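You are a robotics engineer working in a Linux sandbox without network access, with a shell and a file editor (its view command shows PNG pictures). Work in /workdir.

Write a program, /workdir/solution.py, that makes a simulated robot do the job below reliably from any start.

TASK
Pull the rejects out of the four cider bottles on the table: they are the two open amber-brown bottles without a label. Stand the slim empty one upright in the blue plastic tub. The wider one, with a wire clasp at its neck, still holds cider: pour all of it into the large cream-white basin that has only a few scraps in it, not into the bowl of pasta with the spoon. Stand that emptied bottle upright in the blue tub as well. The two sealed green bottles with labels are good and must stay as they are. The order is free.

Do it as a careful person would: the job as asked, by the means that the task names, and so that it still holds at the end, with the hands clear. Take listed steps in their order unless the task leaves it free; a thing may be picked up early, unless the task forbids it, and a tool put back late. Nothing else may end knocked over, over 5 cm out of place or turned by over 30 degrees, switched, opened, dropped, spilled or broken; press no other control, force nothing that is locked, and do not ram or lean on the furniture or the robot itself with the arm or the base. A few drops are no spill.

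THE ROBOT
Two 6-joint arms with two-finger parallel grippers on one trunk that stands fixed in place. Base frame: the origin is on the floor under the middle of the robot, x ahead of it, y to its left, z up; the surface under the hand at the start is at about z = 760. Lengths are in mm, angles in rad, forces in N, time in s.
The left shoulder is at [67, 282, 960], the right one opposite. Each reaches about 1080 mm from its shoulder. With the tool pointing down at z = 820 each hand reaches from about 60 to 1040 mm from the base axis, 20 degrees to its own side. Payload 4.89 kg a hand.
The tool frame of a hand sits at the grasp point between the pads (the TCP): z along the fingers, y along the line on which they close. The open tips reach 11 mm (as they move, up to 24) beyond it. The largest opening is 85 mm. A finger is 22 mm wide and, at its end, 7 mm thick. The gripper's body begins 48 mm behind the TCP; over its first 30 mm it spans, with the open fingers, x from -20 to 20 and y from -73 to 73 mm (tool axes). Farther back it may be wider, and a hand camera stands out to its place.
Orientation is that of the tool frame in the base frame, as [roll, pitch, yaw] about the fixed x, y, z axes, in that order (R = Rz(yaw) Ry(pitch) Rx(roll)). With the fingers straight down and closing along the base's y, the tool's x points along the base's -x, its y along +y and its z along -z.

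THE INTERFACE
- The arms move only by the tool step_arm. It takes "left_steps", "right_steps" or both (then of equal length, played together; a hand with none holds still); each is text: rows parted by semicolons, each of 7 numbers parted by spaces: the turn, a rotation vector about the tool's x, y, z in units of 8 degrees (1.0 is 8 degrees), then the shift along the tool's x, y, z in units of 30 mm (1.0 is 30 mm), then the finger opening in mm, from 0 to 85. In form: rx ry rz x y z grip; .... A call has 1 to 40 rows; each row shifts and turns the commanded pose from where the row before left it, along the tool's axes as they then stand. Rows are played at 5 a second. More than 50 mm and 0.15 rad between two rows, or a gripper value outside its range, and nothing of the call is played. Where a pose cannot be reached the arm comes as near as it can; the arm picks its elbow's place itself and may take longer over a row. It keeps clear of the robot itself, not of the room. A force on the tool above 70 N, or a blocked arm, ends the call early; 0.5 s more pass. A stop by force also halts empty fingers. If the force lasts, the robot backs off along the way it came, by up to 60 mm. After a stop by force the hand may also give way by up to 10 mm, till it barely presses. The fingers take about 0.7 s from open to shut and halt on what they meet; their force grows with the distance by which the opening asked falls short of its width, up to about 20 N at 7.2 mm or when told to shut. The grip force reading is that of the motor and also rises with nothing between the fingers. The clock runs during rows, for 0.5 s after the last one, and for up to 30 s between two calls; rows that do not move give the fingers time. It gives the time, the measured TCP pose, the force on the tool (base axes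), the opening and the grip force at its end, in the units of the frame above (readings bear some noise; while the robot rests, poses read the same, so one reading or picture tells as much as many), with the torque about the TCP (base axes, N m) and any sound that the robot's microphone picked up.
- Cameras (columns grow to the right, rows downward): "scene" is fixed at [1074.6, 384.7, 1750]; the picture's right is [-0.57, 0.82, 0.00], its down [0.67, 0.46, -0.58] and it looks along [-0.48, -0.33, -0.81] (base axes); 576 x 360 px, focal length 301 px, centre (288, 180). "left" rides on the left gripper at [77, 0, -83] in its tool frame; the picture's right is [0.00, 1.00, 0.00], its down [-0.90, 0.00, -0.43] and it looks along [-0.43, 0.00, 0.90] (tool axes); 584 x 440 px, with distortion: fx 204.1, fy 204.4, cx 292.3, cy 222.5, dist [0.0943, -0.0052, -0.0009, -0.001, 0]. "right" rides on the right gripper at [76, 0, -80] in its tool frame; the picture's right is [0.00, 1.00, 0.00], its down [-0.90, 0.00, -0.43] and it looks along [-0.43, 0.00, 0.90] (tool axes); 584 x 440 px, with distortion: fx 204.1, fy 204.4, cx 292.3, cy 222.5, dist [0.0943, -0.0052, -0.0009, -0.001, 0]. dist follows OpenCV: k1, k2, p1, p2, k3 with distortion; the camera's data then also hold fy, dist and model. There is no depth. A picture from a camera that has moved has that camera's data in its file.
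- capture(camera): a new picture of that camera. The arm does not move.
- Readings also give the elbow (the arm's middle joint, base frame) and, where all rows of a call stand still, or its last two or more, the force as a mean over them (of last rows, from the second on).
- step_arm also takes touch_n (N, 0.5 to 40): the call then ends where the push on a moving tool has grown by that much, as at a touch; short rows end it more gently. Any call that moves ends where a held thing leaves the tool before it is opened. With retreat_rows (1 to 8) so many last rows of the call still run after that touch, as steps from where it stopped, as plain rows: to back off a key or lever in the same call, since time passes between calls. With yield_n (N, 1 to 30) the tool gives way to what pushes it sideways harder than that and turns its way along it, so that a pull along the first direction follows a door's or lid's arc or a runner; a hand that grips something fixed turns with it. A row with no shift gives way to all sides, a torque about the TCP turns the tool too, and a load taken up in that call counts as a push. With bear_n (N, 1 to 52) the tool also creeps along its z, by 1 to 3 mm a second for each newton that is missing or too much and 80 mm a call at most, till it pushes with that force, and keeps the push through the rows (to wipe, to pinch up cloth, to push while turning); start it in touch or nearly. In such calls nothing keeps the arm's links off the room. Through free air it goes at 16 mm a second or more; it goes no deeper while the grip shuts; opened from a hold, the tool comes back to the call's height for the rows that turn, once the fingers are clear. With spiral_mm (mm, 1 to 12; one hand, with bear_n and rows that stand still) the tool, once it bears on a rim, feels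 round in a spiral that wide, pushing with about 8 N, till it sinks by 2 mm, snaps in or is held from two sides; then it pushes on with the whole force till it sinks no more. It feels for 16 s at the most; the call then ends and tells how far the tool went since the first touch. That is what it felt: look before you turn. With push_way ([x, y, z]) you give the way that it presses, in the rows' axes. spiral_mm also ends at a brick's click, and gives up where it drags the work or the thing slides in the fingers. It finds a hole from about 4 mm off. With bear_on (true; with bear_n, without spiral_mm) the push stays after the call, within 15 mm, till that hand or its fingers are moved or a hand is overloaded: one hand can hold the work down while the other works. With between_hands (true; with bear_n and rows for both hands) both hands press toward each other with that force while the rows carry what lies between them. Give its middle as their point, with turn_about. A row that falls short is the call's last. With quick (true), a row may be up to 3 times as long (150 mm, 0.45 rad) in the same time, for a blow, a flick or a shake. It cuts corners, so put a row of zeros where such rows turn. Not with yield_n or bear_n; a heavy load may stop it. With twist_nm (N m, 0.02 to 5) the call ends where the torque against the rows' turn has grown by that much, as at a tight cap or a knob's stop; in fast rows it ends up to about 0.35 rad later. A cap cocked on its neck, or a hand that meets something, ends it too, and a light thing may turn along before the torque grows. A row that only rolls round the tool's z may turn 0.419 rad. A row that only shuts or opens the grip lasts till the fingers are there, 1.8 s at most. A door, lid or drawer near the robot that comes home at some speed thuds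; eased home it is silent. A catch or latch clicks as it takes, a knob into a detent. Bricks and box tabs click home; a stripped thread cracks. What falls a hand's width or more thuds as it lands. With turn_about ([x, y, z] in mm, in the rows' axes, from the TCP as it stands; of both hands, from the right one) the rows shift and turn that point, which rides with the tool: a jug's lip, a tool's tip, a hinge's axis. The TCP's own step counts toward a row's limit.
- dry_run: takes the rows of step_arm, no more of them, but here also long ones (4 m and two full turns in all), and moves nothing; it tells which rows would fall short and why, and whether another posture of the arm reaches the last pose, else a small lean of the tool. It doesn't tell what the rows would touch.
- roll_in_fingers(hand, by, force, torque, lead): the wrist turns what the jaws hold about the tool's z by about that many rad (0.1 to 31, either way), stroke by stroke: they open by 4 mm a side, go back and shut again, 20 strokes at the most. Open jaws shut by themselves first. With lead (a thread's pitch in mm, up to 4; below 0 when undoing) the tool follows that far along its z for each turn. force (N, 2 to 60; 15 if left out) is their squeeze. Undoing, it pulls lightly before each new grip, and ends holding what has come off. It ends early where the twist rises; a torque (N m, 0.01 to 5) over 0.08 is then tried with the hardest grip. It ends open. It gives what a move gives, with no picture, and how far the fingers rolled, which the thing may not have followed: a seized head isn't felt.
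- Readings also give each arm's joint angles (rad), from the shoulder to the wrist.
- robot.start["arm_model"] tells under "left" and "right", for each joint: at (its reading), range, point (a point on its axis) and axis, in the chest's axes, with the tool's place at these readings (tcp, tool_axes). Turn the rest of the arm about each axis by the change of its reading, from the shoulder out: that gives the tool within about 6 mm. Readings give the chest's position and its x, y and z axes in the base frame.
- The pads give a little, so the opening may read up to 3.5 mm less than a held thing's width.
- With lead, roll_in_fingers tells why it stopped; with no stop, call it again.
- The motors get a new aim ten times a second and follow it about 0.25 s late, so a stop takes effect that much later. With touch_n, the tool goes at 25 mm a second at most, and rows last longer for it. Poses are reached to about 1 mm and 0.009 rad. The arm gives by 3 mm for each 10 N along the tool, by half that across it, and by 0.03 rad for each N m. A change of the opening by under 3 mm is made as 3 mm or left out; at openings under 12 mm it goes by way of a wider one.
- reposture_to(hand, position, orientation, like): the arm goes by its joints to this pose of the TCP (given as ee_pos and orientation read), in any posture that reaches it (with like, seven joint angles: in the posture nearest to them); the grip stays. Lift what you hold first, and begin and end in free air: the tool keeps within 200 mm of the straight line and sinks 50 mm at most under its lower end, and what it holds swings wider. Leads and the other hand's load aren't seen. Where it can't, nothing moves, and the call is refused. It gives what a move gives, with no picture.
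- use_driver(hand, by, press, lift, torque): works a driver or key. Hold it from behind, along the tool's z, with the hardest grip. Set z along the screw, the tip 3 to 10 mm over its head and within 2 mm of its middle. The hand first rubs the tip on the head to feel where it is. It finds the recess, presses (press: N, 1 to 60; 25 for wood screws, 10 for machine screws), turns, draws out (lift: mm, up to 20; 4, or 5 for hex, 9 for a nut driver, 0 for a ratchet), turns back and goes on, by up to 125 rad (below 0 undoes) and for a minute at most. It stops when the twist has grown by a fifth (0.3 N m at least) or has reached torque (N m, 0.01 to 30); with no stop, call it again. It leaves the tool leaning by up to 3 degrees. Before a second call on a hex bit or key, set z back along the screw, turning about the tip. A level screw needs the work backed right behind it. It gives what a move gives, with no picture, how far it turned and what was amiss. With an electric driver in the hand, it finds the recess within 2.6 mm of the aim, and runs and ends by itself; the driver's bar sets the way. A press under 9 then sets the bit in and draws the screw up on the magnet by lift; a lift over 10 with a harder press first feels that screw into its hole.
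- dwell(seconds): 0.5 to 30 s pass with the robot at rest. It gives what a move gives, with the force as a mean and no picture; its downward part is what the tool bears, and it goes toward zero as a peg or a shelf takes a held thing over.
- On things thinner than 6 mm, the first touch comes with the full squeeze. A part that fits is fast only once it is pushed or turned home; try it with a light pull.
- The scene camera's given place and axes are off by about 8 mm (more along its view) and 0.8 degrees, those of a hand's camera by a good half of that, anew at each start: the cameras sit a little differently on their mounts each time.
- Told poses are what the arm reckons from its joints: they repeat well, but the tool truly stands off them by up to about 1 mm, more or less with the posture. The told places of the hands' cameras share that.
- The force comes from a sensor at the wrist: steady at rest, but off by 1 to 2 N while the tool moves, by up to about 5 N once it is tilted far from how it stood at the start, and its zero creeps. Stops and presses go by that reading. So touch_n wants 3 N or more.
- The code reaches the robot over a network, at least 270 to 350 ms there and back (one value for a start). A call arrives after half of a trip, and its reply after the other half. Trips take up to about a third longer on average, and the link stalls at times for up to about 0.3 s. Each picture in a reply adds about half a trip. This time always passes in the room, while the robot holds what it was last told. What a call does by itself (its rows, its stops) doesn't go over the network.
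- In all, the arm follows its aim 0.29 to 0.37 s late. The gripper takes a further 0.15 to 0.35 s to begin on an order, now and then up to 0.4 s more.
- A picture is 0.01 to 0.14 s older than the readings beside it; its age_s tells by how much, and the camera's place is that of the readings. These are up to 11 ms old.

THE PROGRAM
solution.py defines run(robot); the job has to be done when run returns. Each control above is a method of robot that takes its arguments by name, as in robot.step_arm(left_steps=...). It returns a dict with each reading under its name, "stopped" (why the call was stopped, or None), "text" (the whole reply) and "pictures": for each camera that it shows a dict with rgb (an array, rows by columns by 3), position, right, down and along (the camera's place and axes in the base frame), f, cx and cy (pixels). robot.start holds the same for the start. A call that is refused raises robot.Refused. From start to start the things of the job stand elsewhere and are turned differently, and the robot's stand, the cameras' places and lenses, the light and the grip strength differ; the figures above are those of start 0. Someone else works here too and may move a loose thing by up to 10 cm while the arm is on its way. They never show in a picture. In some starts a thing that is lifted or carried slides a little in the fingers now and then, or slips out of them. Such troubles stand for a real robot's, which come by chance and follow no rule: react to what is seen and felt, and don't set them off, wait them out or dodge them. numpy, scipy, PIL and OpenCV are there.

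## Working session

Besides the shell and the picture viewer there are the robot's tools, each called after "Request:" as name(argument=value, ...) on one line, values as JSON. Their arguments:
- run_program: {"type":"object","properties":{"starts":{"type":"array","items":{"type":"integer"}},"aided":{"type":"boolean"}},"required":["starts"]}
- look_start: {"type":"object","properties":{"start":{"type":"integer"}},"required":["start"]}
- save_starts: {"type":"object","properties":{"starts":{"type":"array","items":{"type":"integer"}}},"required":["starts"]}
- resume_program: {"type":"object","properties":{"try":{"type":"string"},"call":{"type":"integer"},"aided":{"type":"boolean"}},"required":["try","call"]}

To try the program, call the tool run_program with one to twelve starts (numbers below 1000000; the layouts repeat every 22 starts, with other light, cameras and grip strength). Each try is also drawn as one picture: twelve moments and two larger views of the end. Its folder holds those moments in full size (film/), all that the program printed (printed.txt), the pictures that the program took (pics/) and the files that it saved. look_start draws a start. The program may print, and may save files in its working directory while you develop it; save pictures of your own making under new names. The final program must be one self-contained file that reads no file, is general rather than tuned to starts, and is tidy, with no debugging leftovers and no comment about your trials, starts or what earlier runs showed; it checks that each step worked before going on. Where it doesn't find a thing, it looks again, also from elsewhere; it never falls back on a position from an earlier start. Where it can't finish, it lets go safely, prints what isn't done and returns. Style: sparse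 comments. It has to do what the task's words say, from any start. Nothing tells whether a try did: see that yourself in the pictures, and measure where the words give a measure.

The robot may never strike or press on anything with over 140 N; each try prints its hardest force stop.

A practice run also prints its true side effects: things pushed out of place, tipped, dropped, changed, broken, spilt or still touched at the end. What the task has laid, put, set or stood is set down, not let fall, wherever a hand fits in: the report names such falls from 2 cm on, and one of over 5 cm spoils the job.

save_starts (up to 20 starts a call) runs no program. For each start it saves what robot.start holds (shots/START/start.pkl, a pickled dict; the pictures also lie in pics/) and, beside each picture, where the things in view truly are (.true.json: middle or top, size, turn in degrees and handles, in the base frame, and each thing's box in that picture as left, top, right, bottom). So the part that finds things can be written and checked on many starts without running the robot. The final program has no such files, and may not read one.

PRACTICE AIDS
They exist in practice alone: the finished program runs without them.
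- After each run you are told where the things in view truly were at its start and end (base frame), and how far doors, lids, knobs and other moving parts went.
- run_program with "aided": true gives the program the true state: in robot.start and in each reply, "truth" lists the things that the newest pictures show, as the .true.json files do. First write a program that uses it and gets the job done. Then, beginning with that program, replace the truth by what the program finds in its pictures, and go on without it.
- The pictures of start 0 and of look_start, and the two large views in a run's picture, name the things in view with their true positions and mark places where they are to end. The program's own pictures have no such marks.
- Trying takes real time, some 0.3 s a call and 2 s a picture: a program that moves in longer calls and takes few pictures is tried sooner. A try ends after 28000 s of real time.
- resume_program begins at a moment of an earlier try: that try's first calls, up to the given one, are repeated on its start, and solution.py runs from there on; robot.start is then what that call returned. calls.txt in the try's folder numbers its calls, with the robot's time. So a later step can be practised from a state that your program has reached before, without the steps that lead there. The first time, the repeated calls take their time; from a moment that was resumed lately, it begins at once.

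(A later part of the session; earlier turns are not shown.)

```bash
cd /workdir; ls; ls dev; wc -l dev/p1.py dev/p2.py dev/p3.py; cat dev/build.sh; cat dev/p1.py
```

```text
__pycache__
dev
pics
runs
shots
show.py
solution.py
start0
build.sh
cal_test.py
coll.py
core0.py
data.pkl
e1.py
e2.py
e3.py
exp.py
exp2.py
final_016.py
final_026.py
fing.py
found.pkl
fx.pkl
hold_data.py
holds.pkl
ld.py
lg.sh
load.py
log.py
mc.txt
mv.py
p1.py
p1_016.py
p1_026.py
p2.py
p2_016.py
p2_026.py
p2_old_route.py
p3.py
p3_016.py
p3_026.py
p3_before_gate.py
plan.txt
prof.py
prof2.py
sheet.py
t1.py
t10.py
t11.py
t12.py
t13.py
t14.py
t15.py
t16.py
t17.py
t18.py
t2.py
t3.py
t4.py
t5.py
t6.py
t7.py
t8.py
t9.py
t_all.py
t_col.py
t_det.py
t_mc.py
t_mount.py
t_mount2.py
t_pasta.py
t_pasta2.py
t_plan.py
t_sheet.py
  422 dev/p1.py
  279 dev/p2.py
  403 dev/p3.py
 1104 total
#!/bin/sh
cd /workdir/dev
if [ "$1" = final ]; then cat p1.py p2.py p3.py > ../solution.py; else cat p1.py p2.py p3.py log.py > ../solution.py; fi
python3 -m py_compile ../solution.py && wc -l ../solution.py
"""Pour out the clasp bottle and stand both amber bottles in the tub. Lengths in mm, angles in degrees."""
from contextlib import suppress
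from copy import copy
from dataclasses import dataclass, replace
from itertools import compress, product

import cv2
import numpy as np
from scipy.optimize import minimize
from scipy.spatial.distance import cdist
from scipy.spatial.transform import Rotation

TABLE = 760.
TABLE_MIDDLE = np.array([860., 0., TABLE])
TABLE_HALF = (400, 660)
TUB_FLOOR = 766.
TUB_RIM = 852.
TUB_HALF = np.array([150., 110.])
TUB_CORNER = 82.
OPEN = 85.
UP = np.array([0., 0., 1.])
SIDE = {'left': 1, 'right': -1}
OTHER = {'left': 'right', 'right': 'left'}
JOINTS = np.array([(-3., -1.6, -1., .05, -1.1, -2.9, -2.98), (3., 1.9, 1., 2.8, 2.5, -.3, 2.98)])
READY = (560, 280, 1250, 0, 45)
LOOKOUTS = ((610, 0, 1200, 8, 38), (700, 430, 1240, 20, 35), (660, 140, 1230, -15, 30))
POST = (520, 640, 1280, 25, 10)
DETOURS = (0, 60, 130, 220, 320), (0, 50, 110, 180, 260, 330)
LIFT = 100.
HOVER = 160.
ABOVE_BOTTLES = 1110.
SLIDE = 30.
FULL_TILT = 140.
ATTEMPTS = 16
GRIPS = {
    'wide': dict(opening=OPEN, width=80., short=5., pitches=range(0, 21, 5), heights=range(122, 153, 6)),
    'slim': dict(opening=56., width=26., short=4., pitches=range(0, 61, 10), heights=[206]),
}

# Outlines of the round things as (height, radius), and the spoon's handle as (height, distance from its bowl's axis).
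SHAPES = {
    'wide': np.array([(0, 40), (150, 40), (195, 15), (250, 15)], float),
    'slim': np.array([(0, 30), (134, 30), (190, 13), (238, 13)], float),
    'green': np.array([(0, 38), (148, 38), (225, 15.5), (296, 14.5)], float),
    'basin': np.array([(101, 130)], float),
    'pasta': np.array([(34, 85), (77, 120)], float),
    'spoon': np.array([(53, 50), (116, 204)], float),
}
# What a held bottle shows the hand's camera: the bright collar of the clasp, or the dark rim of the mouth.
RINGS = {
    'wide': dict(height=220., radius=17., half_arc=50., colour=(0, 0, 3.3), sure=.6),
    'slim': dict(height=238., radius=11.7, half_arc=180., colour=(-5, -5, 7), sure=.3),
}
BOTTLES = ('wide', 'slim', 'green')
TINT = {'wide': 'amber', 'slim': 'amber', 'green': 'green', 'basin': 'cream', 'pasta': 'brown', 'tub': 'blue',
        'spoon': 'black'}
SURE = {'wide': .3, 'slim': .42, 'green': .27, 'basin': .4, 'pasta': .4, 'tub': .55, 'spoon': .2}
UNCHANGED = {'wide': .9, 'slim': .9, 'green': .5, 'basin': .9, 'pasta': .5, 'tub': .9}
GONE = .6


@dataclass
class Thing:
    kind: str
    foot: np.ndarray
    yaw: float = 0.
    score: float = 0.


# ---------------------------------------------------------------- geometry

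def unit(v):
    return v / np.maximum(np.linalg.norm(v, axis=-1, keepdims=True), 1e-9)


def heading(deg):
    a = np.radians(deg)
    return np.stack([np.cos(a), np.sin(a), np.zeros_like(a)], -1)


def bearing(v):
    return float(np.degrees(np.arctan2(v[1], v[0])))


def apart(a, b):
    return float(np.hypot(*(a - b)[:2]))


def rise(x, low, high):
    return np.clip((x - low) / (high - low), 0, 1)


def turn(axis, deg):
    return Rotation.from_rotvec(np.multiply.outer(np.radians(deg), axis)).as_matrix()


def aim(yaw, pitch):
    """Tool frame that points along yaw and down by pitch, with its camera on top."""
    y = heading(yaw - 90.)
    z = turn(y, -pitch) @ heading(yaw)
    return np.column_stack([np.cross(y, z), y, z])


def tool_pose(reading, hand):
    return (np.array(reading[hand + '_ee_pos'], float),
            Rotation.from_euler('xyz', reading[hand + '_orientation']).as_matrix())


def climb(score, x, step):
    options = dict(initial_simplex=np.vstack([x, x + np.diag(step)]), xatol=.03, fatol=1e-4)
    return minimize(lambda v: -score(v), x, method='Nelder-Mead', options=options).x


def span(half, step):
    return np.arange(-(half // step), half // step + .5) * step


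# ---------------------------------------------------------------- cameras

def camera_pose(picture):
    axes = np.column_stack([picture['right'], picture['down'], picture['along']])
    return np.array(picture['position'], float), Rotation.from_matrix(axes).as_matrix()


def corrected(pose, fix):
    """A camera pose shifted along its own axes by fix[:3] and rolled by fix[3]."""
    return pose[0] + pose[1] @ fix[:3], pose[1] @ turn(UP, fix[3])


def pixels(picture, q):
    """Pixel positions of points given in the camera's axes."""
    k1, k2, p1, p2, k3 = picture.get('dist', np.zeros(5))
    depth = np.maximum(q[..., 2], 1.)
    x, y = np.clip(q[..., 0] / depth, -2, 2), np.clip(q[..., 1] / depth, -2, 2)
    s = x * x + y * y
    k = 1 + s * (k1 + s * (k2 + s * k3))
    u = picture['f'] * (x * k + 2 * p1 * x * y + p2 * (s + 2 * x * x)) + picture['cx']
    v = picture.get('fy', picture['f']) * (y * k + p1 * (s + 2 * y * y) + 2 * p2 * x * y) + picture['cy']
    return np.stack([u, v], -1) - .5


def sample(image, uv):
    flat = uv.reshape(-1, 2).astype(np.float32)
    width = min(len(flat), 1024)
    block = np.resize(flat, (-(-len(flat) // width), width, 2))
    values = cv2.remap(image, block, None, cv2.INTER_LINEAR, borderMode=cv2.BORDER_REPLICATE)
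    return values.reshape(-1, *image.shape[2:])[:len(flat)].reshape(uv.shape[:-1] + image.shape[2:])


def log_image(picture, blur):
    return np.log(cv2.GaussianBlur(picture['rgb'].astype(np.float32), (0, 0), blur) + 12)


def gripper_edges():
    """Points on the outline of the open pads and the palm in tool axes, a step outward, and a weight."""
    edges = []
    for s in (1, -1):
        y = s * OPEN / 2
        edges += [((-9.8, y, z), (0, -s, 0), 1.) for z in np.linspace(-23, 8, 12)]
        edges += [((x, y, 11), (0, -s, 0), 1.) for x in np.linspace(-7, 7, 8)]
        edges += [((9.6, y + s * d, 11), (1, 0, 0), 2.) for d in np.linspace(1.5, 5.5, 4)]
        edges += [((11.7, s * d, -48), (1, 0, 0), 1.) for d in np.linspace(8.5, 14, 5)]
        edges += [((9.5, s * 15.6, -48), (0, s, 0), 2.)]
    return [np.array(column, float) for column in zip(*edges)]


def told_mount(reading, hand):
    p, R = tool_pose(reading, hand)
    c, C = camera_pose(reading['pictures'][hand])
    return R.T @ (c - p), R.T @ C


def calibrate_mount(mount, pictures):
    """The correction that lays the gripper's known outline over its own camera's pictures."""
    points, outward, weight = gripper_edges()

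    def overlap(fixes, images, gap):
        c, C = map(np.array, zip(*[corrected(mount, fix) for fix in fixes]))
        inner, outer = (pixels(pictures[0], (points + s * gap * outward - c[:, None]) @ C) for s in (-1, 1))
        steps = [np.tanh((sample(image, outer) - sample(image, inner)) / .5) for image in images]
        return np.mean(steps, 0) @ weight / weight.sum()

    soft, sharp = ([log_image(p, blur).max(-1) for p in pictures] for blur in (1.5, .8))
    grid = np.array(list(product(span(12, 1.2), span(12, 1.2), span(20, 2), [0.])))
    fix = grid[np.argmax(overlap(grid, soft, 1.2))]
    for images, gap in ((soft, 1.), (sharp, .45)):
        fix = climb(lambda v: overlap([v], images, gap)[0], fix, [gap, gap, 2 * gap, .5])
    return fix


class View:
    """A picture with its corrected pose, a mask of what the robot hides, and soft colour classes."""

    def __init__(self, picture, fix, mount=None, opening=OPEN, hidden_by=()):
        self.picture = picture
        self.centre, self.axes = corrected(camera_pose(picture), fix)
        self.image = log_image(picture, .8)
        self.clear = np.zeros(self.image.shape[:2], np.float32)
        self.clear[3:-3, 3:-3] = 1
        if mount is not None:
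            self.mask_gripper(corrected(mount, fix), opening)
        for balls in hidden_by:
            self.mask_balls(balls)
        self.tints = self.classify()

    def project(self, points):
        return pixels(self.picture, (points - self.centre) @ self.axes)

    def mask_gripper(self, mount, opening):
        y, tip = opening / 2, 12 + min(.25 * (OPEN - opening), 13)
        half = np.array([(14, 0, -48), (14, 17, -48), (2, 22, -48), (20, y - 16, -48), (-11, y - 1, tip - 38),
                         (-11, y - 1, tip), (11, y - 1, tip), (11, y + 9, tip), (14, y + 15, tip - 24),
                         (14, y + 38, tip - 50), (14, 95, -62), (0, 95, -80), (0, 0, -80)])
        for s in (1, -1):
            corners = pixels(self.picture, (half * (1, s, 1) - mount[0]) @ mount[1])
            cv2.fillPoly(self.clear, [corners.round().astype(np.int32)], 0)

    def mask_balls(self, balls):
        for q, r in zip((balls[:, :3] - self.centre) @ self.axes, balls[:, 3]):
            if q[2] > 80 and np.hypot(q[0], q[1]) < 1.8 * q[2]:
                middle, edge = pixels(self.picture, np.array([q, q + (r + 6) * unit(q * (1, 1, 0))]))
                cv2.circle(self.clear, (int(middle[0]), int(middle[1])), int(np.linalg.norm(edge - middle)), 0, -1)

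    def patched(self, earlier):
        """This view with what the robot hides filled in from an earlier one from the same place."""
        view = copy(self)
        view.image = np.where(self.clear[..., None] > 0, self.image, earlier.image)
        view.clear = np.maximum(self.clear, earlier.clear)
        return view

    def classify(self):
        """Colours are judged against the neutral tablecloth."""
        uv = self.project(np.array(list(product(range(520, 1300, 15), range(-700, 800, 15), [TABLE]))))
        cloth = sample(self.image, uv)[sample(self.clear, uv) > .99]
        if len(cloth) < 50:
            cloth = self.image[3:-3, 3:-3].reshape(-1, 3)
        cloth = cloth[cloth[:, 2] >= np.percentile(cloth[:, 2], 45)]
        r, g, b = np.moveaxis(self.image - np.median(cloth, 0), -1, 0)
        red, yellow = r - g, g - b
        return {
            'amber': rise(g, -.7, -1.) * rise(red, .11, .21),
            'amber on blue': rise(g, -.6, -.9) * rise(yellow, -.25, -.1) * rise(red, -.08, .02),
            'green': rise(g, -.55, -.85) * rise(red, .22, .15) * rise(yellow, .1, .25),
            'blue': rise(yellow, -.1, -.28),
            'cream': rise(yellow, .04, .08) * rise(yellow, .3, .2) * rise(g, -.8, -.5),
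            'brown': rise(yellow, .2, .4) * rise(red, .05, .15),
            'black': rise(g, -.3, -.6) * rise(abs(red) + abs(yellow), .3, .18),
        }


# ---------------------------------------------------------------- finding things

def bottle_outline(kind, feet, eye, by_edges):
    """Points on a standing bottle's outline as seen from the eye, their normals, and which of them exist."""
    shape = SHAPES[kind]
    height = np.linspace(shape[1, 0] * .45, shape[-1, 0] - 4, 20)
    lean = np.arctan((np.interp(height - 1, *shape.T) - np.interp(height + 1, *shape.T)) / 2)
    height, lean = np.r_[height, np.full(3, shape[1, 0])], np.r_[lean, np.radians([6, 13, 20])]
    if not by_edges:
        height, lean = np.r_[height, np.full(7, shape[-1, 0])], np.r_[lean, np.radians(np.linspace(10, 70, 7))]
    radius = np.interp(height, *shape.T) * (.98 if by_edges else 1)
    to_eye = eye - feet[:, None]
    cosine = (radius - np.tan(lean) * (to_eye[..., 2] - height)) / np.hypot(to_eye[..., 0], to_eye[..., 1]).clip(1)
    if by_edges:
        # The dark ring of the mouth tells the distance best.
        height, radius = (np.r_[v, np.full(16, top)] for v, top in zip((height, radius), shape[-1]))
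        lean = np.r_[lean, np.zeros(16)]
        cosine = np.c_[cosine, np.tile(np.cos(np.radians(np.linspace(10, 174, 16))), (len(feet), 1))]
    angle = np.degrees(np.arccos(cosine.clip(-1, 1)))
    facing = np.degrees(np.arctan2(to_eye[..., 1], to_eye[..., 0]))
    out = heading(np.hstack([facing + angle, facing - angle]))
    height, lean, radius = (np.tile(v, 2)[:, None] for v in (height, lean, radius))
    return (feet[:, None] + radius * out + height * UP, np.cos(lean) * out + np.sin(lean) * UP,
            np.tile(abs(cosine) < 1, 2))


def outline(kind, feet, yaws, eye, by_edges=False):
    if kind in BOTTLES:
        return bottle_outline(kind, feet, eye, by_edges)
    if kind == 'tub':
        angles = np.r_[np.arange(10., 360, 20), np.repeat([90., 270.], 5), 0, 0, 180, 180]
        normals = heading(angles)
        centres = np.sign(normals.round(6))[:, :2] * (TUB_HALF - TUB_CORNER)
        centres[18:28, 0], centres[28:, 1] = np.tile(span(56, 28), 2), [-14, 14, -14, 14]
        points = np.c_[centres, np.full(len(angles), TUB_RIM - TABLE - 3)] + TUB_CORNER * normals
    elif kind == 'spoon':
        along = np.tile(np.linspace(*SHAPES['spoon'], 12), (2, 1))
        normals = heading(np.repeat([90., -90.], 12))
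        points = np.outer(along[:, 0], UP) + np.outer(along[:, 1], heading(0.)) + 8 * normals
    else:
        height, radius = SHAPES[kind][0 if kind == 'pasta' else -1]
        normals = heading(np.arange(0., 360, 10))
        points = height * UP + (radius - 1) * normals
    spin = turn(UP, -yaws)
    return feet[:, None] + points @ spin, normals @ spin, np.ones((len(feet), len(points)), bool)


def probes(kind, feet, yaws, view, by_edges=False):
    """Pixels just inside and just outside each candidate's outline, and how far both are in sight."""
    points, normals, exists = outline(kind, feet, yaws, view.centre, by_edges)
    if by_edges:
        inset = outset = np.linalg.norm(points - view.centre, axis=-1, keepdims=True) / view.picture['f']
    else:
        inset, outset = {'basin': (16, 12), 'pasta': (12, 12), 'tub': (10, 10), 'spoon': (8, 8)}.get(kind, (9, 6))
    inner, outer = view.project(points - inset * normals), view.project(points + outset * normals)
    return inner, outer, exists * sample(view.clear, inner) * sample(view.clear, outer)


def match(kind, feet, yaws, views, by_edges=False):
    """How well each candidate place fits: by its colour inside and not outside, or by crisp edges."""
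    total, count = np.zeros(len(feet)), np.zeros(len(feet))
    for view in views:
        inner, outer, seen = probes(kind, feet, yaws, view, by_edges)
        if by_edges:
            step = sample(view.image, outer) - sample(view.image, inner)
            chroma = np.linalg.norm(step - step.mean(-1, keepdims=True), axis=-1)
            value = np.tanh(np.hypot(step.mean(-1), 2.5 * chroma) / .4)
        else:
            tint = view.tints['amber on blue' if feet[0, 2] == TUB_FLOOR else TINT[kind]]
            value = sample(tint, inner) - .8 * sample(tint, outer)
        total += (seen * value).sum(1)
        count += seen.sum(1)
    return total / (count + 12)


def sameness(thing, pairs):
    """Near 1 if the contrast along a thing's outline is as it was, given later and earlier views from fixed places."""
    common = whole = 1.
    for pair in pairs:
        steps, both_seen = [], 1.
        for view in pair:
            inner, outer, seen = probes(thing.kind, thing.foot[None], np.array([thing.yaw]), view)
            steps.append(np.tanh(2 * (sample(view.image, outer) - sample(view.image, inner))))
            both_seen = both_seen * seen[..., None]
        common += 2 * (both_seen * steps[0] * steps[1]).sum()
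        whole += (both_seen * (steps[0] ** 2 + steps[1] ** 2)).sum()
    return common / whole


def fit(thing, views, by_edges=False):
    return match(thing.kind, thing.foot[None], np.array([thing.yaw]), views, by_edges)[0]


def best_of(kind, views, feet, yaws, by_edges=False):
    chunks = range(0, len(feet), 4000)
    scores = np.concatenate([match(kind, feet[i:i + 4000], yaws[i:i + 4000], views, by_edges) for i in chunks])
    best = np.argmax(scores)
    return Thing(kind, feet[best], float(yaws[best]), float(scores[best]))


def candidates(middle, half, step, yaws=(0.,)):
    half = np.broadcast_to(half, 2)
    grid = np.stack(np.meshgrid(span(half[0], step), span(half[1], step), [0.], yaws), -1).reshape(-1, 4)
    return middle + grid[:, :3], grid[:, 3]


def refine(thing, views, within=7.):
    """Settle a roughly found thing on its edges; its score stays that of the colours."""
    turns = thing.kind == 'tub'
    yaws = thing.yaw + (span(4, 1) if turns else np.zeros(1))
    rough = best_of(thing.kind, views, *candidates(thing.foot, within, 1.4 if turns else .7, yaws), by_edges=True)

    def edges(v):
        return match(thing.kind, np.array([[v[0], v[1], thing.foot[2]]]), v[2:], views, True)[0]

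    x, y, yaw = climb(edges, np.r_[rough.foot[:2], rough.yaw], [.5, .5, .5 * turns])
    return replace(thing, foot=np.array([x, y, thing.foot[2]]), yaw=float(yaw))


def find(kind, views, middle, half, avoid=(), yaws=None):
    """The best place for a thing of this kind within a box, apart from the things to avoid."""
    step = 6. if kind in BOTTLES else 12.
    if yaws is None:
        yaws = np.arange(0., 180, 15) if kind == 'tub' else np.zeros(1)
    feet, turned = candidates(middle, half, step, yaws)
    free = np.ones(len(feet), bool)
    for other in avoid:
        free &= np.hypot(*(feet - other.foot)[:, :2].T) > 58
    rough = best_of(kind, views, feet[free], turned[free])
    yaws = rough.yaw + (span(10, 2.5) if kind == 'tub' else np.zeros(1))
    return refine(best_of(kind, views, *candidates(rough.foot, step, step / 4, yaws)), views)


def is_there(bottle, view):
    """In a close view: the bottle's outline is crisp and the glass within it amber."""
    uv = view.project(bottle.foot + np.outer(np.linspace(110, 225, 24), UP))
    seen = sample(view.clear, uv)
    return (seen * sample(view.tints['amber'], uv)).sum() > .4 * seen.sum() and fit(bottle, [view], True) > .3


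def find_spoon(bowl, views):
    yaws, aside = np.array(list(product(np.arange(0., 360, 1), span(36, 3)))).T
    return best_of('spoon', views, bowl.foot + aside[:, None] * heading(yaws + 90), yaws)


def find_all(views):
    middle, half = TABLE_MIDDLE, TABLE_HALF
    things = {kind: find(kind, views, middle, half) for kind in ('basin', 'pasta', 'tub')}
    things['spoon'] = find_spoon(things['pasta'], views)
    greens = []
    for name in ('green 1', 'green 2'):
        things[name] = find('green', views, middle, half, greens)
        greens.append(things[name])
    # The slim outline fits only the slim bottle well, while the wide one covers both.
    things['slim'] = find('slim', views, middle, half, greens)
    things['wide'] = find('wide', views, middle, half, greens + [things['slim']])
    return things


def calibrate_scene(picture, things, hidden_by):
    """The correction that lays the things found by the hands over the scene camera's picture."""
    view = View(picture, np.zeros(4), hidden_by=hidden_by)

    def overlap(fix, by_edges):
        view.centre, view.axes = corrected(camera_pose(picture), fix)
        return sum(fit(thing, [view], by_edges) for thing in things)

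    fix = max((np.array([x, y, 0, 0]) for x, y in product(span(48, 8), span(48, 8))), key=lambda v: overlap(v, False))
    for by_edges in (False, True):
        fix = climb(lambda v: overlap(v, by_edges) - (v[2] / 80) ** 2 - (v[3] / 8) ** 2, fix, [3, 3, 6, .4])
    return fix
```

```bash
cd /workdir; cat dev/p3.py
```

```text
# ---------------------------------------------------------------- the job

class Trouble(Exception):
    """A step did not go as planned."""


class Moved(Trouble):
    """Something no longer stands where the step expected it."""


class Job:
    """One arm works with its wrist above the tool while the other watches from the side."""

    def __init__(self, robot):
        self.robot = robot
        self.reading = robot.start
        self.mount = {hand: told_mount(robot.start, hand) for hand in SIDE}
        self.fix = {}
        self.opening = {hand: OPEN for hand in SIDE}
        self.hand = None
        self.grip = None
        self.things = {}
        self.earlier = []
        self.unsure = set()
        self.troubles = []
        self.poured = 0.
        self.emptied = False

    # ---- moving

    def pose(self, hand=None):
        return tool_pose(self.reading, hand or self.hand)

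    @property
    def held(self):
        return self.grip and self.grip.kind

    def balls(self, hand):
        return self.grip.balls() if self.grip and hand == self.hand else hand_balls(self.opening[hand])

    def check_hold(self):
        if not self.grip:
            return
        kind, width = self.grip.kind, self.reading[self.hand + '_grip_width']
        if 'left the tool' in (self.reading['stopped'] or '') or abs(width - GRIPS[kind]['width']) > 8:
            self.opening[self.hand], self.grip = self.grip.opening, None
            self.things[kind] = Thing(kind, np.r_[self.pose()[0][:2], TABLE])
            if in_tub(self.things, kind):
                self.things[kind].foot[2] = TUB_FLOOR
            raise Trouble(f'the {kind} bottle is not in the fingers')

    def play(self, path, hand=None, **options):
        """Play the poses as rows. True if a touch that was asked for ended them."""
        hand = hand or self.hand
        for first in range(0, len(path), 40):
            (p, R), rows = self.pose(hand), []
            for next_p, next_R in path[first:first + 40]:
                spin = Rotation.from_matrix(R.T @ next_R).as_rotvec(degrees=True) / 8
                rows.append(' '.join(f'{v:.4f}' for v in (*spin, *(R.T @ (next_p - p) / 30), self.opening[hand])))
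                p, R = next_p, next_R
            self.reading = self.robot.step_arm(**{hand + '_steps': '; '.join(rows)}, **options)
            self.check_hold()
            if self.reading['stopped'] or np.linalg.norm(self.pose(hand)[0] - p) > 12:
                if 'touch_n' in options:
                    return True
                raise Trouble(self.reading['stopped'] or f'the {hand} arm fell short')
        return False

    def go(self, *poses, step=36., **options):
        return self.play(line(self.pose(), *poses, step=step), **options)

    def travel(self, goal):
        idle = OTHER[self.hand]
        obstacles = without(self.things, self.held) + [placed_at(self.balls(idle), self.pose(idle))]
        path = route(self.hand, self.pose(), goal, self.balls(self.hand), obstacles, 28 if self.grip else 38)
        if path is None:
            raise Trouble('there is no free way for the arm')
        self.play(path)

    def set_fingers(self, opening):
        self.opening[self.hand] = opening
        self.play([self.pose()] * 2)

    def reposture(self, hand, pose, like):
        angles = Rotation.from_matrix(pose[1]).as_euler('xyz')
        self.reading = self.robot.reposture_to(hand=hand, position=pose[0].tolist(), orientation=angles.tolist(),
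                                               like=[float(q) for q in like])
        if np.linalg.norm(self.pose(hand)[0] - pose[0]) > 12:
            raise Trouble(f'the {hand} arm did not change its posture')

    def work_with(self, hand):
        if hand == self.hand:
            return
        if self.hand:
            self.travel(working_pose(self.hand, *READY))
            self.reposture(self.hand, watching_pose(self.hand, *POST), self.robot.start[self.hand + '_joint angles'])
        self.hand, self.earlier = None, self.earlier[:1]
        p, R = working_pose(hand, *READY)
        self.reposture(hand, (p, R), posture(hand, p[None], R[None])[0][0])
        self.hand = hand

    def weigh(self, seconds=.6):
        self.reading = self.robot.dwell(seconds=seconds)
        self.check_hold()
        return -self.reading[self.hand + '_ft_force'][2]

    # ---- looking

    def picture(self, camera):
        return self.robot.capture(camera=camera)['pictures'][camera]

    def arms(self, camera):
        """Balls around the parts of the robot that may stand in this camera's view."""
        return [whole_arm(hand, self.pose(hand), self.balls(hand)) if hand == self.hand
                else placed_at(self.balls(hand), self.pose(hand)) for hand in SIDE if hand != camera]

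    def view(self, camera):
        return View(self.picture(camera), self.fix[camera], self.mount.get(camera), self.opening.get(camera),
                    self.arms(camera))

    def first_look(self):
        """Calibrate the cameras and find everything."""
        pictures = {hand: [self.robot.start['pictures'][hand]] for hand in SIDE}
        for pose in (watching_pose('right', 680, 220, 1260, 0, 35), watching_pose('right', *POST)):
            self.play(line(self.pose('right'), pose), 'right')
            pictures['right'].append(self.picture('right'))
        self.work_with('left')
        pictures['left'].append(self.picture('left'))
        self.go(working_pose('left', *LOOKOUTS[0]))
        pictures['left'].append(self.picture('left'))
        self.fix = {hand: calibrate_mount(self.mount[hand], pictures[hand]) for hand in SIDE}
        views = [View(picture, self.fix[hand], self.mount[hand]) for hand in SIDE for picture in pictures[hand]]
        self.things = find_all(views)
        for lookout in LOOKOUTS[1:]:
            if any(thing.score < SURE[thing.kind] for thing in self.things.values()):
                self.travel(working_pose('left', *lookout))
                views.append(self.view('left'))
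                self.things = find_all(views)
        for thing in self.things.values():
            if thing.kind in ('wide', 'slim', 'tub', 'basin') and thing.score < .6 * SURE[thing.kind]:
                raise Trouble(f'nothing that fits "{thing.kind}" is in sight')
        scene = self.picture('scene')
        self.fix['scene'] = calibrate_scene(scene, list(self.things.values()), self.arms('scene'))
        self.earlier = [View(scene, self.fix['scene'], hidden_by=self.arms('scene')),
                        View(pictures['right'][-1], self.fix['right'], self.mount['right'])]

    def neighbours(self, name):
        """The standing bottles that this thing cannot be taken for."""
        others = without(self.things, name, self.held)
        return [other for other in others if other.kind in BOTTLES and self.things[name].kind in BOTTLES]

    def search_area(self, thing):
        """A bottle in the tub goes where the tub goes; anything else stays near its last place."""
        if thing.foot[2] == TUB_FLOOR:
            return np.r_[self.things['tub'].foot[:2], TUB_FLOOR], 66
        return thing.foot, 130

    def follow(self, name, views):
        """True if this thing is seen to stand elsewhere now; its place is then updated."""
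        thing = self.things[name]
        now = find(thing.kind, views, *self.search_area(thing), self.neighbours(name))
        shifted = apart(now.foot, thing.foot) > (22 if thing.kind == 'green' else 12)
        turned = (now.yaw - thing.yaw + 90) % 180 - 90
        if not (shifted or abs(turned) > 8) or now.score < max(SURE[now.kind], fit(thing, views) + .12):
            return False
        if name == 'tub':
            for bottle in [self.things[kind] for kind in GRIPS if in_tub(self.things, kind)]:
                bottle.foot = now.foot + turn(UP, turned) @ (bottle.foot - thing.foot)
        if name == 'pasta':
            self.things['spoon'] = find_spoon(now, views)
        self.things[name] = now
        return True

    def look_round(self):
        """Views from every free camera, and the names of what has been moved since the last ones."""
        views = [self.view(camera) for camera in ('scene', OTHER[self.hand], self.hand)[:2 if self.grip else 3]]
        pairs, moved = list(zip(views, self.earlier)), []
        self.earlier = [view.patched(earlier) for view, earlier in pairs] + views[len(pairs):2]
        for name in [name for name in self.things if name not in ('spoon', self.held)]:
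            thing = self.things[name]
            same, to_take = sameness(thing, pairs), name in GRIPS and not in_tub(self.things, name)
            if same < UNCHANGED[thing.kind] and self.follow(name, views) or to_take and same < GONE:
                moved.append(name)
                if to_take:
                    self.unsure.add(name)
        return views, moved

    def check_places(self):
        views, moved = self.look_round()
        if moved:
            raise Moved(', '.join(moved))
        return views

    def spot(self, kind, views):
        """Whether this bottle is seen standing, near its last place or anywhere on the table."""
        for middle, half in (self.search_area(self.things[kind]), (TABLE_MIDDLE, TABLE_HALF)):
            found = find(kind, views, middle, half, self.neighbours(kind))
            if found.score > SURE[kind]:
                self.things[kind] = found
                found.foot[2] = TUB_FLOOR if in_tub(self.things, kind) else TABLE
                return True
        return False

    def look_for(self, *kinds):
        """Find bottles again, from more places until there is no doubt; forget those that stand nowhere."""
        self.travel(working_pose(self.hand, *READY))
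        views, _ = self.look_round()
        self.unsure.update(kind for kind in kinds if kind in self.things)
        for lookout in LOOKOUTS:
            self.travel(working_pose(self.hand, *lookout))
            views.append(self.view(self.hand))
            self.unsure = {kind for kind in sorted(self.unsure) if not self.spot(kind, views)}
            if not self.unsure:
                return
        for kind in self.unsure:
            print(f'The {kind} bottle is not seen standing anywhere.')
            del self.things[kind]
        self.unsure = set()

    # ---- handling

    def pick(self, kind):
        _, grip = plan_grip(kind, self.things, self.hand, to_pour=kind == 'wide' and not self.emptied)
        if grip is None:
            raise Trouble(f'there is no room to take the {kind} bottle')
        self.work_with(grip.hand)
        self.opening[self.hand] = grip.opening
        self.travel(grip.approach(self.things[kind].foot)[0])
        self.check_places()
        self.close_in(grip)
        self.set_fingers(0.)
        self.grip = grip
        self.check_hold()
        self.go(raised(self.pose(), LIFT), step=12)
        if slide(grip, self.pose(), self.view(self.hand)) > 10 + 4 * self.troubles.count(kind):
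            self.set_down(grip, self.things[kind].foot)
            raise Trouble(f'the {kind} bottle slid in the fingers')

    def close_in(self, grip):
        """Approach by sight, then lower the open fingers around the bottle by feel."""
        kind, views = grip.kind, []
        for stage in (1, 2):
            self.go(grip.approach(self.things[kind].foot)[stage], step=25)
            views.append(self.check_places()[-1])
            seen = refine(self.things[kind], views, 12. / stage)
            if not is_there(seen, views[0]):
                raise Trouble(f'the {kind} bottle is not in front of the hand')
            self.things[kind] = seen
        foot, free = self.things[kind].foot, np.array(self.reading[self.hand + '_ft_force'])
        ahead, aside = heading(grip.yaw), heading(grip.yaw + 90)
        for _ in range(4):
            p, R = grip.pose(foot)
            self.go((np.r_[p[:2], self.pose()[0][2] + 6], R), step=8)
            if not self.go((p, R), step=5, touch_n=4):
                return
            # Once the fingers are past the bottle's shoulder, it is the palm that has met it.
            if self.pose()[0][2] < foot[2] + SHAPES[kind][1, 0] - 4:
                foot = foot - 3 * ahead
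            else:
                foot = foot + 3 * np.sign((self.reading[self.hand + '_ft_force'] - free) @ aside) * aside
            self.go(raised(self.pose(), 12), step=8)
        raise Trouble(f'the hand keeps landing on the {kind} bottle')

    def tilt(self, way, goal, step):
        axis = self.pose()[1] @ aim(0., self.grip.pitch).T @ UP
        now = np.degrees(np.arccos(axis[2].clip(-1, 1)))
        tilts = np.linspace(now, goal, int(abs(goal - now) / step) + 2)[1:]
        self.play(pour_path(self.grip, *way, tilts))

    def pour(self, way):
        self.travel(pour_path(self.grip, *way, [0])[0])
        self.check_places()
        before = self.weigh()
        try:
            self.tilt(way, 45, 3)
            self.check_places()
            self.tilt(way, FULL_TILT, 1.2)
            weights = [self.weigh(2.)]
            while len(weights) < 3 or weights[-2] - weights[-1] > .12 and len(weights) < 15:
                weights.append(self.weigh(1.5))
        finally:
            if self.grip:
                self.tilt(way, 0, 4)
                self.poured += before - self.weigh()
        if self.poured < .25:
            raise Trouble('the bottle has not become lighter')
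        self.emptied = True

    def choose_spots(self):
        """Both ends of the tub, or for the wide bottle the one that leaves most room to bring in the slim one."""
        spots = tub_spots(self.things['tub'])
        if self.grip.kind == 'slim' or 'slim' not in self.things or in_tub(self.things, 'slim'):
            return spots
        return [max(spots, key=lambda spot: 2 * plan_stand(self.grip, self.things, [spot])[0]
                    + plan_grip('slim', {**self.things, 'wide': Thing('wide', spot)}, self.hand)[0])]

    def stand(self, spots):
        gap, grip, spot = plan_stand(self.grip, self.things, spots)
        if gap < 0:
            raise Trouble(f'there is no room to stand the {grip.kind} bottle')
        self.travel(raised(grip.pose(spot), HOVER))
        self.check_places()
        self.set_down(grip, spot)

    def set_down(self, grip, spot):
        """Lower the bottle by feel, ease off at the touch so as not to drag the tub, let go, and rise again."""
        down = grip.pose(spot)
        above = self.pose()[0][2] - down[0][2]
        heights = np.r_[np.linspace(above, 50, 11)[1:], np.arange(40, -31, -2.5), -27.5]
        touched = self.play([raised(down, height) for height in heights], touch_n=4, retreat_rows=1)
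        if not touched or self.pose()[0][2] > down[0][2] + 50:
            self.go(raised(down, above), step=20)
            raise Trouble(f'the {grip.kind} bottle did not meet the floor where expected')
        self.things[grip.kind] = Thing(grip.kind, spot)
        self.grip = None
        self.set_fingers(grip.opening)
        self.go(raised(self.pose(), 35), step=6)
        self.go(raised(down, above), step=25)

    # ---- the whole of it

    def stands_in_tub(self, kind):
        return in_tub(self.things, kind) and kind not in (*self.unsure, self.held)

    def left_to_do(self):
        steps = [('pour the cider into the basin', self.emptied),
                 ('stand the wide bottle in the tub', self.stands_in_tub('wide')),
                 ('stand the slim bottle in the tub', self.stands_in_tub('slim'))]
        return [step for step, done in steps if not done]

    def next_bottle(self):
        """The wide one first, unless it keeps giving trouble."""
        if self.grip:
            return self.grip.kind
        done = {'wide': self.emptied and self.stands_in_tub('wide'), 'slim': self.stands_in_tub('slim')}
        waiting = [kind for kind in done if kind in self.things and not done[kind]]
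        return min(waiting, key=lambda kind: self.troubles.count(kind) // 3, default=None)

    def handle(self, kind):
        if not self.grip:
            self.pick(kind)
        if kind == 'wide' and not self.emptied:
            gap, way = plan_pour(self.grip, self.things)
            # A basin beyond this arm's reach is left to the other one, which takes the bottle from the tub.
            if gap >= 0:
                self.pour((self.things['basin'], *way))
        self.stand(self.choose_spots())

    def recover(self):
        """Take the hand straight up to above the bottles, as far as the arm reaches; if it is empty, look again."""
        self.work_with(self.hand or 'left')
        self.set_fingers(self.opening[self.hand])
        path = line(self.pose(), raised(self.pose(), max(ABOVE_BOTTLES - self.pose()[0][2], 0)), step=12)
        self.play(list(compress(path, posture(self.hand, *map(np.array, zip(*path)))[1])))
        if not self.grip:
            self.look_round()
            self.look_for()

    def work(self):
        self.first_look()
        for _ in range(ATTEMPTS):
            kind = None
            try:
                if self.unsure:
                    self.recover()
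                if not self.next_bottle():
                    self.look_for('wide', 'slim')
                kind = self.next_bottle()
                if not kind:
                    return
                self.handle(kind)
            except Moved as change:
                print('No longer where it was:', change)
            except (Trouble, self.robot.Refused) as trouble:
                print('Trying again:', trouble)
                self.troubles.append(kind)
                if kind:
                    self.unsure.add(kind)

    def leave(self):
        """Set down whatever is still held, where it came from or in the tub, and draw the hand back."""
        if self.grip:
            for spots in ([self.things[self.grip.kind].foot], tub_spots(self.things['tub'])):
                with suppress(Trouble, self.robot.Refused):
                    if self.grip:
                        self.recover()
                        self.stand(spots)
        if self.unsure and not self.grip:
            with suppress(Trouble, self.robot.Refused):
                self.recover()


def run(robot):
    job = Job(robot)
    try:
        job.work()
    except (Trouble, robot.Refused) as trouble:
        print('Giving up:', trouble)
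    job.leave()
    left = job.left_to_do()
    print('Not done: ' + '; '.join(left) if left else 'Done.')
```

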